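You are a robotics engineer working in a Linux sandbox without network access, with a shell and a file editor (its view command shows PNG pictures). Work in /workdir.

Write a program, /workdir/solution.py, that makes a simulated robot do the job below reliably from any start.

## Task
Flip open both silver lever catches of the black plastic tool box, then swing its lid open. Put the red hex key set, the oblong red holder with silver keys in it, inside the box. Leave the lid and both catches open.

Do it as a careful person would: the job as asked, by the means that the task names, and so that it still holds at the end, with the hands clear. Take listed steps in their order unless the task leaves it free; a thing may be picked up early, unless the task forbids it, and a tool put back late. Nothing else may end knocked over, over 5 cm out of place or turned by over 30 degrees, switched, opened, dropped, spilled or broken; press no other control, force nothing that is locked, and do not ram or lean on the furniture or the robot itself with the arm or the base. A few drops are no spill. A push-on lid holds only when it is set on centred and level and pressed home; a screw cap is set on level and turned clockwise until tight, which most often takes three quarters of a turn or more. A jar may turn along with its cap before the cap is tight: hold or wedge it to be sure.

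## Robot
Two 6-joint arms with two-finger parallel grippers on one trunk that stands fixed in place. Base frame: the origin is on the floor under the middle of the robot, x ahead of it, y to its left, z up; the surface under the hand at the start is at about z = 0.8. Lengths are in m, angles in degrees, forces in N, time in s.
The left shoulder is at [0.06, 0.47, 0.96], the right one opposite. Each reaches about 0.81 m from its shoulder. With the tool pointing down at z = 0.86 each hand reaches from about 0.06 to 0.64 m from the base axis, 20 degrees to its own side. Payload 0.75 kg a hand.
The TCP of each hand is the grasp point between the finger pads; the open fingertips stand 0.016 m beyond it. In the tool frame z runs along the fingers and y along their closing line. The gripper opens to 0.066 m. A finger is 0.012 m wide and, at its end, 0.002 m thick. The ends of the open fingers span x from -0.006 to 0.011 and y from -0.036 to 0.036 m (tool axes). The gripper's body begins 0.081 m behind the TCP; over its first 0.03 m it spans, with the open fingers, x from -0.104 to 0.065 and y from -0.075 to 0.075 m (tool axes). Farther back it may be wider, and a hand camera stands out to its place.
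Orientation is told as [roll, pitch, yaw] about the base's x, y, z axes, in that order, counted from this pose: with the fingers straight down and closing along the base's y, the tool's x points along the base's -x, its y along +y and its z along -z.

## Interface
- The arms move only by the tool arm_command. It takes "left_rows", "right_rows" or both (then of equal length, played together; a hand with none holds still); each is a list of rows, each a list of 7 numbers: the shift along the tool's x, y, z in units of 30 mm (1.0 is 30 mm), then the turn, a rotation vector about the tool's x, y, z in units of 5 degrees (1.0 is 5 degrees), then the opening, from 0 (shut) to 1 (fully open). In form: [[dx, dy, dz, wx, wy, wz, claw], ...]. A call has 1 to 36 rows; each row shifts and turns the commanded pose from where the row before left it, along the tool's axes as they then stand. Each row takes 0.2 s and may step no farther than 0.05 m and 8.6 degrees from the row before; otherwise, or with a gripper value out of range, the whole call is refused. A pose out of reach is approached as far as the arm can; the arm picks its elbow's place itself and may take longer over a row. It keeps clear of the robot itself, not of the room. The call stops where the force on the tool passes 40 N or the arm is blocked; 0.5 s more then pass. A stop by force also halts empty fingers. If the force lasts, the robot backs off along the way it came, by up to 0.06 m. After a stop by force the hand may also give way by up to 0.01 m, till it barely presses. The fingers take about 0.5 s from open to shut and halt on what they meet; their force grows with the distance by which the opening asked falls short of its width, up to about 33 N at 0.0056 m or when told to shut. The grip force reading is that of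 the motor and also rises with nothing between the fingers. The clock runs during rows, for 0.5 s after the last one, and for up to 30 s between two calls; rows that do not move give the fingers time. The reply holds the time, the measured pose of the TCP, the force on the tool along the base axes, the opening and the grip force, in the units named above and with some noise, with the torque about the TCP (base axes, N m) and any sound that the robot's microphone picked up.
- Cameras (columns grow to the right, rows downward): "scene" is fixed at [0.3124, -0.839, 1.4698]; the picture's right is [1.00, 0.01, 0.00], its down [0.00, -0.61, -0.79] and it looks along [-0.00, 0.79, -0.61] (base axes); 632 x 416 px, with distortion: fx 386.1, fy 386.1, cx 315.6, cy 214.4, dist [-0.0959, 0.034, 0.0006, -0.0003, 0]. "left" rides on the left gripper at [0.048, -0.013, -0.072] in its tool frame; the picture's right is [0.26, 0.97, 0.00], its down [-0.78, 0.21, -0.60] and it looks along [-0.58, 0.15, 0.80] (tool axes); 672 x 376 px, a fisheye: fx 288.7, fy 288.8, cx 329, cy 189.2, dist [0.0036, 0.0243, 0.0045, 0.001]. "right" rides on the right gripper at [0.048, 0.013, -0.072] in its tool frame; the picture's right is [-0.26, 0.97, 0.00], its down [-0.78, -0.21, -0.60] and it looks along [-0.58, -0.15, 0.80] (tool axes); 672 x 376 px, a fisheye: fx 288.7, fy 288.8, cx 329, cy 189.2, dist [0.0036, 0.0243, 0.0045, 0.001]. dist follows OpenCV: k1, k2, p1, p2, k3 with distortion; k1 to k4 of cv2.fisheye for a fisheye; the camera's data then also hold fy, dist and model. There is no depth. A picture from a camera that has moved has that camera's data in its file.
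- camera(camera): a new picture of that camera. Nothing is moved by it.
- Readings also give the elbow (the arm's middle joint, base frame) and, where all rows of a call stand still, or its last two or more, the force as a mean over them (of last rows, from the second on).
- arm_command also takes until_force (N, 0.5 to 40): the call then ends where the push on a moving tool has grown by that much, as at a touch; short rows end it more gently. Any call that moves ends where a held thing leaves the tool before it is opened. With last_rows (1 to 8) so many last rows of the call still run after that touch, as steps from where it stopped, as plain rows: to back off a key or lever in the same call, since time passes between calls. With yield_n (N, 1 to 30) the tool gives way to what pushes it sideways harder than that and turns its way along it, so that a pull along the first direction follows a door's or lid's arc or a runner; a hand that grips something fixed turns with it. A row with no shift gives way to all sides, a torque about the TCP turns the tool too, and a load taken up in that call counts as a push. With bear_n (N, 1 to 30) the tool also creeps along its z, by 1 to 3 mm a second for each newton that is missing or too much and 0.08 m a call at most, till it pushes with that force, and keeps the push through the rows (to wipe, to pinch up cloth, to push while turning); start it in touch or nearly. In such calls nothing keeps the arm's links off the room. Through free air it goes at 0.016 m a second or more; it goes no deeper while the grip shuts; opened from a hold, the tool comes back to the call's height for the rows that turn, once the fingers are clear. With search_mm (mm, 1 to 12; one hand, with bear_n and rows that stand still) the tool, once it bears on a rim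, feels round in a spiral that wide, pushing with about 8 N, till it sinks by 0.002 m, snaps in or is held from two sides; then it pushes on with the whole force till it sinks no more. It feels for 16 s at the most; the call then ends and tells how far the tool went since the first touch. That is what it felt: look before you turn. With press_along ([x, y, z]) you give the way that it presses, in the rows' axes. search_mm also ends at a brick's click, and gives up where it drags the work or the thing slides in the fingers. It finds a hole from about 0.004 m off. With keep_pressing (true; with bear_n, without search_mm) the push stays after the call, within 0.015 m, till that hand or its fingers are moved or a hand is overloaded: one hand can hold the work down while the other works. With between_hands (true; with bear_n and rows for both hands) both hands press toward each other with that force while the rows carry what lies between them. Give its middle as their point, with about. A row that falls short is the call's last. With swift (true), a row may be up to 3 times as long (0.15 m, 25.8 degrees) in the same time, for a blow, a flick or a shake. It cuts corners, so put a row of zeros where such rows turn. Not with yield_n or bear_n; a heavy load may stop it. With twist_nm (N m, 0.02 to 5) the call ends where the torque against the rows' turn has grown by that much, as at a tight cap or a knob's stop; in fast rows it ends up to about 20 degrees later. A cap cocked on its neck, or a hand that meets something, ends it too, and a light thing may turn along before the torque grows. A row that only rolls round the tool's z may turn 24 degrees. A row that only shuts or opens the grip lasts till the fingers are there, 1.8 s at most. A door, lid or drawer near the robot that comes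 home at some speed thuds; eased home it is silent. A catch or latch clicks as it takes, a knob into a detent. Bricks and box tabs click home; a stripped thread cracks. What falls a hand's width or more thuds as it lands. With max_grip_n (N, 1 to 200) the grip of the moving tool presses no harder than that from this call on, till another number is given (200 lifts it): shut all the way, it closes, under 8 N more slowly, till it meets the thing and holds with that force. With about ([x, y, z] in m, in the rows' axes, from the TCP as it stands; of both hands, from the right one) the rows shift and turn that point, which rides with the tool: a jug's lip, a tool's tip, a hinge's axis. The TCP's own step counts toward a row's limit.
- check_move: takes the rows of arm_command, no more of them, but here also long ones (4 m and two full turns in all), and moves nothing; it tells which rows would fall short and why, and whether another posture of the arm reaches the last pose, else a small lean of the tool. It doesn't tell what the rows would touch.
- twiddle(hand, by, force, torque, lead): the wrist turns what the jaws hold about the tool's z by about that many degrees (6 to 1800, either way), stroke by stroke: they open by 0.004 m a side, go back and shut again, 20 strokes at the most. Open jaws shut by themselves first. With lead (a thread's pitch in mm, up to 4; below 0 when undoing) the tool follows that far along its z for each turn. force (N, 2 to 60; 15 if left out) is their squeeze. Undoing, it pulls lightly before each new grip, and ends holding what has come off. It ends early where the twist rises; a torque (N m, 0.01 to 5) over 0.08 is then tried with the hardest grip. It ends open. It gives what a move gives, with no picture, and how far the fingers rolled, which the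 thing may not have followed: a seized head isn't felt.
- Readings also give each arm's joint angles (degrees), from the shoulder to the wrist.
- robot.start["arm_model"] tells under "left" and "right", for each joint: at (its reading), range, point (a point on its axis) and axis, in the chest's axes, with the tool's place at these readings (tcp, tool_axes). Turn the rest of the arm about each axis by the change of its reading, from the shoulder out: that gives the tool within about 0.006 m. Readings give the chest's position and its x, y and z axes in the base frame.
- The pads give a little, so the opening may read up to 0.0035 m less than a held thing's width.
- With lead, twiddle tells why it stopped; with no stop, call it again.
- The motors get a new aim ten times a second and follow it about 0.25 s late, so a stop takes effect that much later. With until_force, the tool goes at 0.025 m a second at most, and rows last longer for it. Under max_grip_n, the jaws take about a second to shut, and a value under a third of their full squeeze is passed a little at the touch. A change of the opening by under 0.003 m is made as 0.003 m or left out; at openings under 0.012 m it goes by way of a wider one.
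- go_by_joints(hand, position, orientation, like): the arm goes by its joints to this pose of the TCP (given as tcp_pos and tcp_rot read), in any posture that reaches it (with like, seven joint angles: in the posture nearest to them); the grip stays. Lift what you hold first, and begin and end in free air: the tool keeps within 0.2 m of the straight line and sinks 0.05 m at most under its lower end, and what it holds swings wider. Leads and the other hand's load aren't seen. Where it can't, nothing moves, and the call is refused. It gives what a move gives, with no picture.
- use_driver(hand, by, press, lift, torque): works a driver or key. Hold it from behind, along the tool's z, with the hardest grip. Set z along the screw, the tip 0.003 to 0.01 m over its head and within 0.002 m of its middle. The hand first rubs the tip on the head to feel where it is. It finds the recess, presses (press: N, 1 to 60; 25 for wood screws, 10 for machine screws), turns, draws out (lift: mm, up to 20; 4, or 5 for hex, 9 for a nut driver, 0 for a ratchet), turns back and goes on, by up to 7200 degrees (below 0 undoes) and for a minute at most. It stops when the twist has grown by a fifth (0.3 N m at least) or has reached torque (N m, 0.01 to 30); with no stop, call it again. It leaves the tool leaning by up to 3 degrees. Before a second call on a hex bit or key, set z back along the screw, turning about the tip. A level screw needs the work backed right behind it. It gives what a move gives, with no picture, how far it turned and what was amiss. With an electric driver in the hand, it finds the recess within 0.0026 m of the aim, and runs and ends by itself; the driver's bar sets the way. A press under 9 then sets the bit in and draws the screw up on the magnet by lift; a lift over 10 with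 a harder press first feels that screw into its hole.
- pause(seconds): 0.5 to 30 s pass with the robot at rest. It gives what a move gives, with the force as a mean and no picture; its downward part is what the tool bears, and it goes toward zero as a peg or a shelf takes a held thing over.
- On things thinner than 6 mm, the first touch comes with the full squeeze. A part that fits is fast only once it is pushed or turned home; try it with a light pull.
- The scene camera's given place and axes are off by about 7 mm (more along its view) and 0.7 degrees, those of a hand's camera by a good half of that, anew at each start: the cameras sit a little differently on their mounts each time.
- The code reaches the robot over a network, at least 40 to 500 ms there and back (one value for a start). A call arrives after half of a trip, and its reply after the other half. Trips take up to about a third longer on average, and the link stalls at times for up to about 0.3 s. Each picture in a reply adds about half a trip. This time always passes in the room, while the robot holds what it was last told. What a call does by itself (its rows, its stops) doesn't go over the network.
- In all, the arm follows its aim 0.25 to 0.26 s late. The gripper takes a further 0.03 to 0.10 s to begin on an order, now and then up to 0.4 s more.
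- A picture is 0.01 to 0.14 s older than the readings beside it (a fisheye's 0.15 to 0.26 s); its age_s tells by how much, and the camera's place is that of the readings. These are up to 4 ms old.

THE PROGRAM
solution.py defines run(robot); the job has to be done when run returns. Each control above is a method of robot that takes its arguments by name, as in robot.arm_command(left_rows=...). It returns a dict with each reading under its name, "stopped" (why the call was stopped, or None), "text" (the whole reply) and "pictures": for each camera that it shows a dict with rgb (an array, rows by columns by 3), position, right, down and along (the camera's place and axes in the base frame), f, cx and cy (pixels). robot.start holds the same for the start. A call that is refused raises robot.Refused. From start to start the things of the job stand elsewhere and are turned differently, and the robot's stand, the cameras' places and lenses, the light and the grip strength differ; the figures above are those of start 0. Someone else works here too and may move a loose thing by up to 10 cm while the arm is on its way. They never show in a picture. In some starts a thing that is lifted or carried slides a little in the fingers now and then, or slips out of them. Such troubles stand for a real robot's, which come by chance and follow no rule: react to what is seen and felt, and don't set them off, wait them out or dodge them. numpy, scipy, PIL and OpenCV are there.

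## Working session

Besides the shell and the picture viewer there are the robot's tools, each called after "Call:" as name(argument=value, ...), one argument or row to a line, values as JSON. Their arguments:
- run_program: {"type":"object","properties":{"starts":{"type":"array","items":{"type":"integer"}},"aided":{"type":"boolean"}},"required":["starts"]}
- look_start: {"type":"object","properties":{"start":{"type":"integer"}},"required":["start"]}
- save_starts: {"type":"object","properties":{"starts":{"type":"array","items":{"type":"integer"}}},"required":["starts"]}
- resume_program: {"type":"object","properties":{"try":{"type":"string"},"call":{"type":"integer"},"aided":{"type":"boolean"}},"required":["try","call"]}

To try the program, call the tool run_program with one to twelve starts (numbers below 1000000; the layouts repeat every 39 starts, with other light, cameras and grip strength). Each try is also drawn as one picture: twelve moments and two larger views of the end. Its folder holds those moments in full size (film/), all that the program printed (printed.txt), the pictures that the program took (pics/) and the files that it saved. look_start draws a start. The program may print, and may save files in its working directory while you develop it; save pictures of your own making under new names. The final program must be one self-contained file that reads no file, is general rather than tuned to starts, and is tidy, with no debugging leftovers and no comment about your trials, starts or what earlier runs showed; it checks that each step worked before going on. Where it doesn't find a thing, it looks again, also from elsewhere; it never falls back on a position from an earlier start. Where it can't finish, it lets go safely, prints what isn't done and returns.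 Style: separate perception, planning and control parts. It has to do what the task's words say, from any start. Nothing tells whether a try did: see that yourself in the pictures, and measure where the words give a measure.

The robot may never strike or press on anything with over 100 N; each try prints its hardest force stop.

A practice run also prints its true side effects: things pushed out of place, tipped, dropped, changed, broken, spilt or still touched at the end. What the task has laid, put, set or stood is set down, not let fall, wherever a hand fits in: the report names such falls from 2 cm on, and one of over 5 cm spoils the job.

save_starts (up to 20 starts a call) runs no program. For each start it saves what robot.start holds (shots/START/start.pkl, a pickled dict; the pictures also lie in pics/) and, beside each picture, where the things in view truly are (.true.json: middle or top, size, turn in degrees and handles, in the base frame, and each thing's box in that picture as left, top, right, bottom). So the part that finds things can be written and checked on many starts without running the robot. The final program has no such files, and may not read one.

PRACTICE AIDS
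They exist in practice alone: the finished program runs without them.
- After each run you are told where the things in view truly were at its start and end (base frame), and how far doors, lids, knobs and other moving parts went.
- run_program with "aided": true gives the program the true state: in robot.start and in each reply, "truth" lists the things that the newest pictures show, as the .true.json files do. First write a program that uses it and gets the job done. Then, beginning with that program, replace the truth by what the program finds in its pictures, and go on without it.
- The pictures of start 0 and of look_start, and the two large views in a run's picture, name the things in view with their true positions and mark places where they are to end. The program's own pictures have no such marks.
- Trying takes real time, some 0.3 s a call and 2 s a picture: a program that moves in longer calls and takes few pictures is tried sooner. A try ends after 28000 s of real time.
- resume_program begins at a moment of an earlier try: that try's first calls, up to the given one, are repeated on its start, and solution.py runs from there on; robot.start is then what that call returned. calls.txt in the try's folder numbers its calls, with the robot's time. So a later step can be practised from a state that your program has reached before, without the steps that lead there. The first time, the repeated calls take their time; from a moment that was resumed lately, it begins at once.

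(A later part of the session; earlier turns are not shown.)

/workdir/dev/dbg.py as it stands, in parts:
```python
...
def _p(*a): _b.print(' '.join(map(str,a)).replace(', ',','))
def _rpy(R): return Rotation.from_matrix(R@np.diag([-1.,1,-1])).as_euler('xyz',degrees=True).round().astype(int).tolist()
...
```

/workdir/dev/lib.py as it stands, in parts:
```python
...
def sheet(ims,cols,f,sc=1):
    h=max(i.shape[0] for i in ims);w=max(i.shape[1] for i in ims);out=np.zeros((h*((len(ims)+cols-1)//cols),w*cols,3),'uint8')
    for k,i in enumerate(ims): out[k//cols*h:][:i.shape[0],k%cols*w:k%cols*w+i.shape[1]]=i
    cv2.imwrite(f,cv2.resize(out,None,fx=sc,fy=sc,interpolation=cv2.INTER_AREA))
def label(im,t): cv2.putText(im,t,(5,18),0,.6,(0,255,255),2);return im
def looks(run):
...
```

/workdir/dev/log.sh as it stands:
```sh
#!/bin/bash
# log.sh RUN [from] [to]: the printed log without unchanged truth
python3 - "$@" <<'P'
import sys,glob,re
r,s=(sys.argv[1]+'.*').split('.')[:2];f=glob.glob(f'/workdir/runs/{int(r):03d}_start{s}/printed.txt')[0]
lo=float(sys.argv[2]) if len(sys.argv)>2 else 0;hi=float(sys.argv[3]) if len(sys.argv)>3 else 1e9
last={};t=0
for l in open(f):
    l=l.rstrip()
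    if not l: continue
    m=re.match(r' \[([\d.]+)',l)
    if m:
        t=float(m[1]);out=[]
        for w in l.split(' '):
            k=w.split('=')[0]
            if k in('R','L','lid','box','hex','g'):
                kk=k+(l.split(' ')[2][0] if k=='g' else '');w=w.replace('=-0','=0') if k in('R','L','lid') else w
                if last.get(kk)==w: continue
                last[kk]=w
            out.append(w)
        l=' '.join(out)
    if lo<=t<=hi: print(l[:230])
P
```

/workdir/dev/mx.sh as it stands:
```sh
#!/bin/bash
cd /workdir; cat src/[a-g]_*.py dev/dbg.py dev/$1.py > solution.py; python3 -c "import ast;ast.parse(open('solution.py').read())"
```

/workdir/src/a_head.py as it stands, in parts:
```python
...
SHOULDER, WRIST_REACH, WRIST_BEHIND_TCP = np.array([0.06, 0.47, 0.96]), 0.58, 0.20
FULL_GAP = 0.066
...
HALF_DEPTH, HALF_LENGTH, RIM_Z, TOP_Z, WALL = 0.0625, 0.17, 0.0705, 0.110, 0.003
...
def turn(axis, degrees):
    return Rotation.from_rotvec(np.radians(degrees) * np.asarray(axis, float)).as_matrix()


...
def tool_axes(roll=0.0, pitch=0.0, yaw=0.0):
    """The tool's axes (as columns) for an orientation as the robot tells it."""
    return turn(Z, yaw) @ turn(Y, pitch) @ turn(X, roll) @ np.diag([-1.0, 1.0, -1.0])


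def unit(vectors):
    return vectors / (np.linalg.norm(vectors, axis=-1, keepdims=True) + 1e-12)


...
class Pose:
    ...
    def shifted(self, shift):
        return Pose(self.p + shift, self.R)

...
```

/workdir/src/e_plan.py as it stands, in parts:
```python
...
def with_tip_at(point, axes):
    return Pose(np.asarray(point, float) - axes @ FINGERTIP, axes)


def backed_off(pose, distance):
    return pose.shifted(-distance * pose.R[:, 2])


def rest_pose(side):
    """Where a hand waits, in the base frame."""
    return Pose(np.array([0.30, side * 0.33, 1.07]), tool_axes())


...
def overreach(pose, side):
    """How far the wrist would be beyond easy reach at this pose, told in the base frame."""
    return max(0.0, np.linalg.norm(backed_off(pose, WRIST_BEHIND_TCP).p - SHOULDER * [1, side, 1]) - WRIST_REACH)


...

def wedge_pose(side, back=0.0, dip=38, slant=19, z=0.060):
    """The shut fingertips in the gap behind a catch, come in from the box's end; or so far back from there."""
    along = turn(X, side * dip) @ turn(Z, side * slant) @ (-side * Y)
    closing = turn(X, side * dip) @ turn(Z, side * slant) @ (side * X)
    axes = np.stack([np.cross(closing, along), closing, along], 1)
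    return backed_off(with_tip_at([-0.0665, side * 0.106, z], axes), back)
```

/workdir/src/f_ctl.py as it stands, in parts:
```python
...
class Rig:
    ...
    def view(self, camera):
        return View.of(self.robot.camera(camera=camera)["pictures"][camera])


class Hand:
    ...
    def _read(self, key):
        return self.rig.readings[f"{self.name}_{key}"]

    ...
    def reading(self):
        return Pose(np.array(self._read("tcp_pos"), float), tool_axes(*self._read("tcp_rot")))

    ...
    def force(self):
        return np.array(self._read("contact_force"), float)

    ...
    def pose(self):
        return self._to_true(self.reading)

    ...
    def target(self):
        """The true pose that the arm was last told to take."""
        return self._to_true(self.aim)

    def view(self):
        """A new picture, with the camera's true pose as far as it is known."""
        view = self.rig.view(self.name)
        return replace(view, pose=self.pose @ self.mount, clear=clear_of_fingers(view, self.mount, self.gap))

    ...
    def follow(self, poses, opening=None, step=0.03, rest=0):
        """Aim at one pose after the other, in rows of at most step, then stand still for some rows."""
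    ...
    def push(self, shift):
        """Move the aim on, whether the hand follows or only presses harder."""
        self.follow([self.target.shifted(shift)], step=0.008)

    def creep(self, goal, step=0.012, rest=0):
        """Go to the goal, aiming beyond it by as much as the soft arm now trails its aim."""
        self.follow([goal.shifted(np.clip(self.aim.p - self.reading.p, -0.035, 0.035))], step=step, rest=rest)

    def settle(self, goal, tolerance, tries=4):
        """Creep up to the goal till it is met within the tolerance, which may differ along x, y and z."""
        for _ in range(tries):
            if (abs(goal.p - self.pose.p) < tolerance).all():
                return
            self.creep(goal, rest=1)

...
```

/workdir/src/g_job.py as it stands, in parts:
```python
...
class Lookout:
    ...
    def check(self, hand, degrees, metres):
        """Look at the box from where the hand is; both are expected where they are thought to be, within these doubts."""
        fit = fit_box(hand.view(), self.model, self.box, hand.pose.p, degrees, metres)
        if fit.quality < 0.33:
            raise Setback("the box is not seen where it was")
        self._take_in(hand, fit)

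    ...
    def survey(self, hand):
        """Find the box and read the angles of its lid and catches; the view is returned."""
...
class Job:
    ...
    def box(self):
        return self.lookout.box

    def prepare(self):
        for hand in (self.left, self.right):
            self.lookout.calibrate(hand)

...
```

View /workdir/view/a.png

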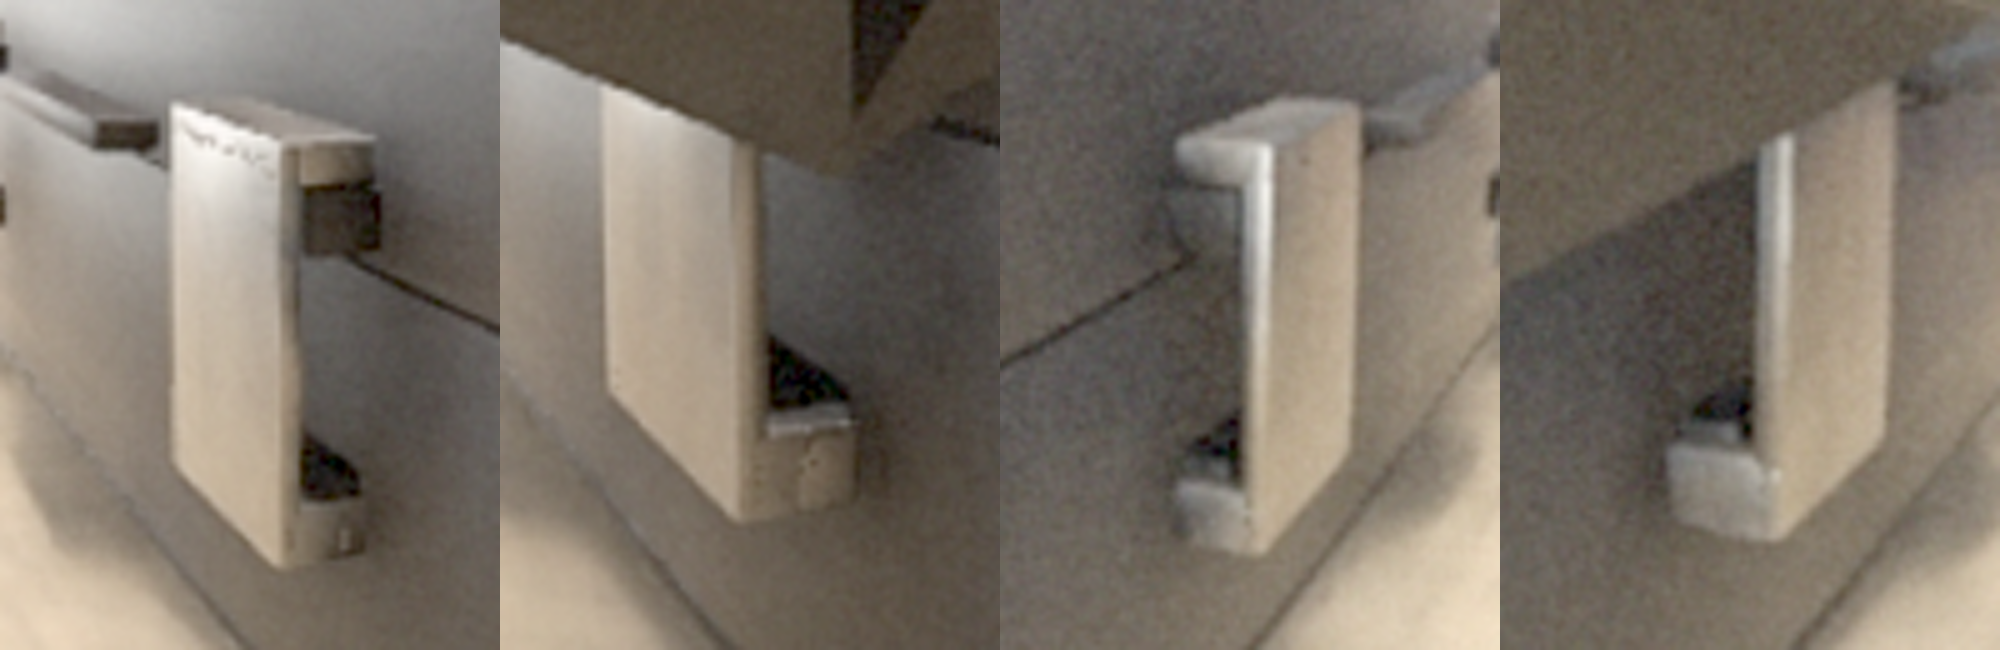

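```bash
cd /workdir && sed -i 's/\[-0.0665, side \* 0.106, z\]/[-0.0655, side * 0.107, z]/' src/e_plan.py && cat > dev/x1.py <<'E'

def _run(robot):
    job=Job(robot);job.prepare();lk=job.lookout
    lk.survey(job.right)
    hand=job.right;s=hand.side
    hand.follow([lk.box@wedge_pose(s,.09).shifted([-.02,0,.08]),lk.box@wedge_pose(s,.07).shifted([-.01,0,0])],1,rest=2)
    lk.check(hand,2,.008)
    hand.follow([],0,rest=4)
    hand.settle(lk.box@wedge_pose(s,.04),.002)
    lk.check(hand,1,.003)
    hand.settle(lk.box@wedge_pose(s,.016),.0015)
    hand.view()
    hand.creep(lk.box@wedge_pose(s,.006),step=.005,rest=1)
    hand.view()
    hand.creep(lk.box@wedge_pose(s,-.003),step=.005,rest=1)
    hand.view()
    for g in(.008,.014,.022,.032):
        hand.follow([hand.target.shifted([-.004,0,0])],g/FULL_GAP,rest=3);_p('ff',hand._read('finger_force'))
        hand.view()
E
dev/mx.sh x1
```

```text
(no output)
```

Call:
run_program(
  starts=[3],
  aided=true,
)

```text
start 3: the program ran to its end; ended at 38 s after 29 calls; force stops 0; side effects: tool case is still touched; tool case lid is still touched; tool case catch right is still touched; picture: runs/017_start3/film.png
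truly, at the start (base frame, m): left tool box catch middle [0.378, 0.045, 0.865], turned to 0.0 degrees (shut 0.0, open 80.0); right tool box catch middle [0.378, -0.145, 0.865], turned to 0.0 degrees (shut 0.0, open 80.0); tool box lid middle [0.448, -0.05, 0.9], turned to -0.0 degrees (shut 0.0, open 105.0); hex key set middle [0.316, -0.371, 0.814], turned -67.0 degrees; tool box middle [0.45, -0.05, 0.837], turned -90.0 degrees
truly, at the end (base frame, m): left tool box catch middle [0.357, 0.055, 0.865], turned to 0.0 degrees (shut 0.0, open 80.0); right tool box catch middle [0.374, -0.134, 0.865], turned to 0.2 degrees (shut 0.0, open 80.0); tool box lid middle [0.436, -0.033, 0.9], turned to 0.4 degrees (shut 0.0, open 105.0); hex key set middle [0.316, -0.371, 0.814], turned -67.0 degrees; tool box middle [0.437, -0.033, 0.837], turned -85.0 degrees; spoke nipple middle [0.582, -0.22, 0.803], turned -136.0 degrees; spoke nipple middle [0.61, -0.211, 0.803], turned -116.0 degrees; spoke nipple middle [0.667, -0.22, 0.803], turned 144.0 degrees; spoke middle [0.617, 0.029, 0.802], turned 4.0 degrees; spoke middle [0.604, 0.047, 0.802], turned 5.0 degrees; spoke middle [0.631, 0.036, 0.802], turned 177.0 degrees; spoke middle [0.645, 0.028, 0.802], turned 177.0 degrees; spoke middle [0.66, 0.022, 0.802], turned 178.0 degrees; spoke middle [0.674, 0.024, 0.802], turned 178.0 degrees; spoke middle [0.686, 0.033, 0.802], turned 178.0 degrees; spoke middle [0.701, 0.039, 0.802], turned 5.0 degrees
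truly, parts that move: left tool box catch turns from 0 (shut) to 80 (open) degrees: 0 at the start, 0 to 0 on the way, 0 at the end; right tool box catch turns from 0 (shut) to 80 (open) degrees: 0 at the start, 0 to 0.2 on the way, 0.2 at the end; tool box lid turns from 0 (shut) to 105 (open) degrees: -0 at the start, -0 to 0.4 on the way, 0.4 at the end; kitchen scale tare button slides from 0 (shut) to 2 (open) mm: -0 at the start, -0 to -0 on the way, -0 at the end
```

```bash
cd /workdir; dev/log.sh 17 14; rm -f view/a.png; cd dev; cat > v4.py <<'E'
from lib import *
import sys
L=looks(sys.argv[1]);ims=[]
for k in map(int,sys.argv[2:]):
    e=L[k];im=(255*(e['view'].rgb[...,::-1]/255.)**.5).astype('uint8')
    ims.append(label(cv2.resize(im[20:200,220:440],None,fx=2.2,fy=2.2,interpolation=cv2.INTER_CUBIC)[::-1,::-1].copy(),e['id']))
sheet(ims,4,'../view/a.png')
E
python3 v4.py 17 4 5 6 7 8 9 10 11
```

```text
 [20.8 r19] p=[354,-225,911] lag=[-2,0,-5] F=[3,-1,5]
look 3 _run r 0.49 135 box [451,-44] 1.1 errz -1 [-0.2,-0.2,0.3] tip [-95,-167,101] [-20,-52,91]
 [22.9 r4] p=[352,-225,910] lag=[-1,0,-4] F=[2,-1,4] g=0.0
 [24.6 r5] p=[367,-195,892] lag=[2,0,-2] F=[-9,-6,4]
 [25.6 r2] p=[369,-194,893] lag=[2,0,-2] F=[-8,-5,2]
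look 4 _run r 0.47 69 box [451,-46] 1.2 errz -2 [-0.5,-0.5,0.3] tip [-80,-135,82] [-20,-52,90]
 [27.3 r3] p=[379,-179,881] lag=[1,1,-3] F=[-7,-5,5]
 [29.0 r4] p=[381,-171,876] lag=[1,1,-4] F=[-9,-9,6] box=[451,-48,837],-90
 [30.7 r4] p=[384,-164,871] lag=[0,1,-6] F=[-9,-9,6] box=[455,-41,837],-90
 [32.4 r4] p=[386,-163,871] lag=[-5,0,-6] F=[6,0,4] g=1.0 box=[448,-36,837],-87
ff 0.1
 [34.2 r4] p=[385,-164,871] lag=[-8,1,-6] F=[6,1,2] g=2.6 box=[445,-35,837],-86
ff 0.1
 [35.9 r4] p=[381,-164,871] lag=[-9,1,-6] F=[11,0,0] g=3.6 box=[441,-34,837],-85
ff 0.0
 [37.6 r4] p=[379,-164,871] lag=[-10,1,-6] F=[13,4,2] g=4.3 box=[437,-33,837],-85
ff 0.1
```

View /workdir/view/a.png

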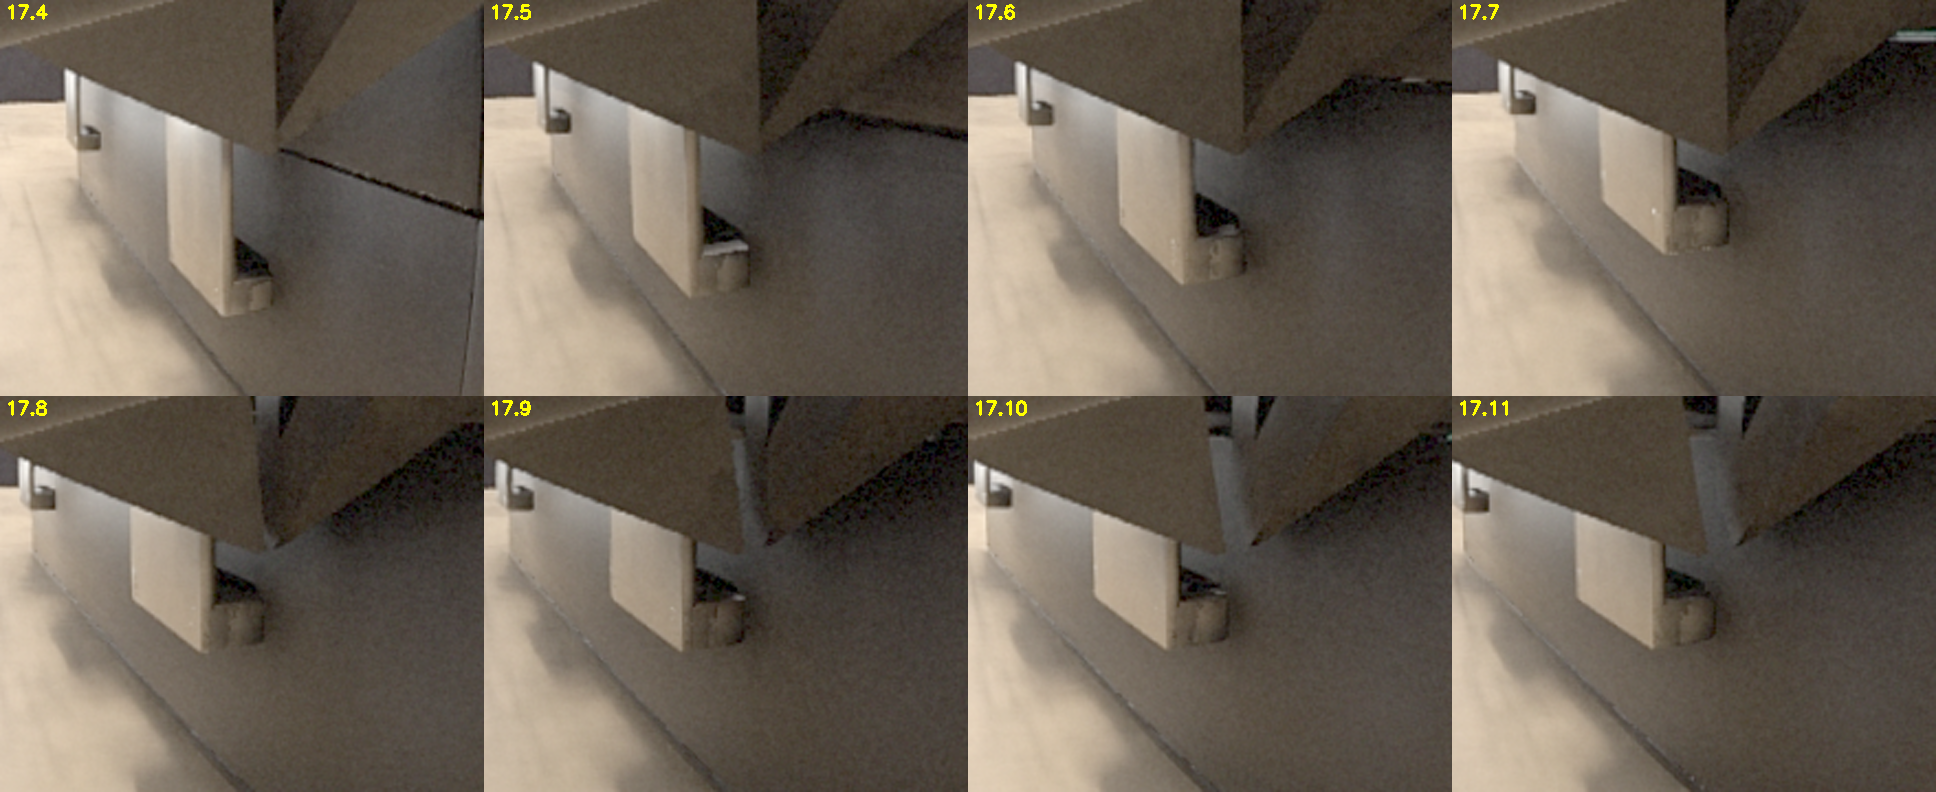

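```bash
cd /workdir && python3 - <<'E'
s=open('src/e_plan.py').read()
s=s[:s.index("def wedge_pose")]+'''def pry_pose(side, back=0.0, slant=22, dip=35, z=0.056, depth=0.010):
    """The inner finger's tip in the gap behind a catch, come in from the box's end; or so far back from there."""
    lean = turn(X, side * dip) @ turn(Z, side * slant)
    along, closing = lean @ (-side * Y), lean @ (side * X)
    axes = np.stack([np.cross(closing, along), closing, along], 1)
    tip = np.array([-HALF_DEPTH - 0.004, side * (0.113 - depth), z])
    return backed_off(with_tip_at(tip - side * FULL_GAP / 2 * closing, axes), back)


def press_pose(point, side):
    """The shut fingertips on a point, the hand leaning toward its shoulder as far as its reach asks; in the base frame."""
    away = point - SHOULDER * [1, side, 1]
    poses = [with_tip_at(point, tool_axes(pitch=-lean, yaw=np.degrees(np.arctan2(away[1], away[0]))))
             for lean in range(20, 60, 5)]
    return min(poses, key=lambda pose: overreach(pose.shifted(0.05 * Z), side))
'''
open('src/e_plan.py','w').write(s)
E
cat > dev/x1.py <<'E'

def press(job,hand):
    lk=job.lookout
    P=press_pose(lk.box([-.032,0,TOP_Z]),hand.side)
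    hand.follow([P.shifted(.09*Z),P.shifted(.03*Z)],0,rest=1)
    hand.creep(P.shifted(.002*Z))
    out=unit(P.R[:,2]*[1,1,0])
    hand.push(.025*(-Z-.2*out))
    for _ in range(6):
        if hand.force[2]>27: break
        hand.push(.008*(-Z-.2*out))
def _run(robot):
    job=Job(robot);job.prepare();lk=job.lookout
    lk.survey(job.right);job.right.follow([rest_pose(-1)]);lk.survey(job.left);press(job,job.left)
    hand=job.right;s=hand.side
    lk.survey(hand) if 0 else None
    hand.follow([lk.box@pry_pose(s,.10).shifted([-.02,0,.08]),lk.box@pry_pose(s,.08).shifted([-.012,0,0])],1,rest=2)
    lk.check(hand,2,.010)
    hand.settle(lk.box@pry_pose(s,.04),.002)
    lk.check(hand,1,.003)
    hand.settle(lk.box@pry_pose(s,.022),.0015)
    hand.view()
    hand.creep(lk.box@pry_pose(s,.008),step=.005,rest=1)
    hand.view()
    hand.creep(lk.box@pry_pose(s,-.003),step=.005,rest=1)
    hand.view()
    off=hand.target.p-(lk.box@pry_pose(s)).p
    for a in(28,34,40,46,52,58):
        hand.follow([(lk.box@pry_pose(s,slant=a)).shifted(off)],rest=2);_p('tq',hand._read('ft_torque'),_rpy(hand.aim.R),_rpy(hand.reading.R))
        hand.view()
E
dev/mx.sh x1; sed -i 's/im\[20:200,220:440\]/im[20:220,150:400]/; s/fx=2.2,fy=2.2/fx=2,fy=2/' dev/v4.py
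```

```text
(no output)
```

Call:
run_program(
  starts=[3],
  aided=true,
)

```text
start 3: the program ran to its end; ended at 52 s after 41 calls; force stops 0; side effects: tool case is still touched; tool case lid is still touched; picture: runs/018_start3/film.png
truly, at the start (base frame, m): left tool box catch middle [0.378, 0.045, 0.865], turned to 0.0 degrees (shut 0.0, open 80.0); right tool box catch middle [0.378, -0.145, 0.865], turned to 0.0 degrees (shut 0.0, open 80.0); tool box lid middle [0.448, -0.05, 0.9], turned to -0.0 degrees (shut 0.0, open 105.0); hex key set middle [0.316, -0.371, 0.814], turned -67.0 degrees; tool box middle [0.45, -0.05, 0.837], turned -90.0 degrees
truly, at the end (base frame, m): left tool box catch middle [0.382, 0.043, 0.865], turned to 0.0 degrees (shut 0.0, open 80.0); right tool box catch middle [0.384, -0.147, 0.865], turned to 0.0 degrees (shut 0.0, open 80.0); tool box lid middle [0.453, -0.051, 0.9], turned to -0.0 degrees (shut 0.0, open 105.0); hex key set middle [0.316, -0.371, 0.814], turned -67.0 degrees; tool box middle [0.455, -0.051, 0.837], turned -89.0 degrees; spoke nipple middle [0.582, -0.22, 0.803], turned -136.0 degrees; spoke middle [0.66, 0.022, 0.802], turned 178.0 degrees; spoke middle [0.674, 0.024, 0.802], turned 178.0 degrees; spoke middle [0.686, 0.033, 0.802], turned 178.0 degrees; spoke middle [0.701, 0.039, 0.802], turned 5.0 degrees; spoke nipple middle [0.667, -0.22, 0.803], turned 144.0 degrees; spoke middle [0.715, 0.042, 0.802], turned 6.0 degrees; spoke nipple middle [0.568, -0.414, 0.803], turned 151.0 degrees; spoke nipple middle [0.634, -0.397, 0.803], turned -28.0 degrees
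truly, parts that move: left tool box catch turns from 0 (shut) to 80 (open) degrees: 0 at the start, 0 to 0 on the way, 0 at the end; right tool box catch turns from 0 (shut) to 80 (open) degrees: 0 at the start, 0 to 0 on the way, 0 at the end; tool box lid turns from 0 (shut) to 105 (open) degrees: -0 at the start, -0 to -0 on the way, -0 at the end; kitchen scale tare button slides from 0 (shut) to 2 (open) mm: -0 at the start, -0 to -0 on the way, -0 at the end
```

```bash
cd /workdir; dev/log.sh 18 20; rm -f view/a.png; cd dev; python3 v4.py 18 4 5 6 7 8 9 10 11 12 13 14
```

```text
 [20.8 l12] p=[292,48,1004] lag=[1,-2,-4] F=[-6,16,-5]
look 3 _survey l 0.73 215 box [460,-44] 0.6 errz 5 [-3.5,3.0,4.9] tip [-164,93,194] [-4,-15,6]
survey {'lid': 0,'right': 0,'left': 0} true  R=0 L=0 lid=-0 box=[450,-50,837],-90 hex=[316,-371,814],-67
 [25.8 l12] p=[424,-39,959] lag=[1,1,-10] F=[1,-4,7] g=0.0
 [27.2 l4] p=[424,-40,922] lag=[1,2,-11] F=[3,-6,9]
 [28.6 l4] p=[425,-41,922] lag=[-2,7,-35] F=[7,-8,23] box=[451,-52,837],-90
 [29.7 l2] p=[425,-42,922] lag=[-3,9,-43] F=[6,-10,26] box=[452,-52,837],-90
 [30.7 l2] p=[426,-42,922] lag=[-5,10,-51] F=[6,-10,31] box=[452,-53,837],-90
 [35.4 r20] p=[320,-210,902] lag=[-2,-1,-6] F=[2,1,7]
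look 4 _run r 0.53 149 box [455,-47] 1.3 errz -2 [-0.1,-0.3,0.3] tip [-132,-148,92] [-24,-56,91]
 [37.5 r5] p=[336,-187,877] lag=[2,1,-2] F=[-9,-5,6]
 [38.6 r2] p=[338,-184,879] lag=[3,0,-1] F=[-7,-4,0]
look 5 _run r 0.46 117 box [455,-47] 1.3 errz -2 [-0.1,-0.3,0.3] tip [-114,-122,69] [-22,-55,90]
 [40.2 r3] p=[347,-172,873] lag=[3,0,-3] F=[-6,-8,5]
 [41.3 r2] p=[348,-171,871] lag=[2,0,-3] F=[-6,-6,6]
 [43.0 r4] p=[352,-162,862] lag=[1,1,-2] F=[-6,-6,7]
 [44.7 r4] p=[355,-154,857] lag=[2,2,-2] F=[-12,-13,7] g=65.5 box=[454,-52,837],-90
 [45.7 r3] p=[357,-153,857] lag=[-1,5,-4] F=[-7,-10,4] g=65.3 box=[454,-51,837],-89 !!right hand out of reach,approached as far as the arm can: row 1 (row 1: joint 6 at its end (1 is at the shoulder); short by 0.003
tq [0.37,-0.33,-0.17] [-27,-55,91] [-22,-55,89]
 [46.8 r3] p=[358,-153,857] lag=[0,8,-6] F=[-10,-11,4] g=65.5 !!right hand out of reach,approached as far as the arm can: row 1 (row 1: joint 6 at its end (1 is at the shoulder); short by 0.004
tq [0.48,-0.45,-0.33] [-33,-55,91] [-22,-55,89]
 [47.9 r3] p=[358,-153,857] lag=[0,11,-8] F=[-8,-12,3] g=65.6 !!right hand out of reach,approached as far as the arm can: row 1 (row 1: joint 6 at its end (1 is at the shoulder); short by 0.004
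tq [0.38,-0.51,-0.25] [-39,-55,91] [-22,-55,89]
 [49.2 r3] p=[358,-152,857] lag=[1,13,-10] F=[-8,-13,4] g=65.5 box=[455,-51,837],-89 !!right hand out of reach,approached as far as the arm can: row 1 (row 1: joint 6 at its end (1 is at the shoulder); short by 0.004
tq [0.47,-0.22,-0.08] [-45,-55,91] [-22,-55,89]
 [50.3 r3] p=[358,-152,857] lag=[2,16,-12] F=[-8,-10,4] !!right hand out of reach,approached as far as the arm can: row 1 (row 1: joint 6 at its end (1 is at the shoulder); short by 0.004
tq [0.26,-0.11,-0.36] [-51,-55,91] [-22,-55,88]
 [51.4 r3] p=[358,-152,857] lag=[4,19,-14] F=[-8,-10,2] g=65.3 !!right hand out of reach,approached as far as the arm can: row 1 (row 1: joint 6 at its end (1 is at the shoulder); short by 0.004
tq [0.37,-0.14,-0.05] [-57,-55,91] [-22,-55,88]
```

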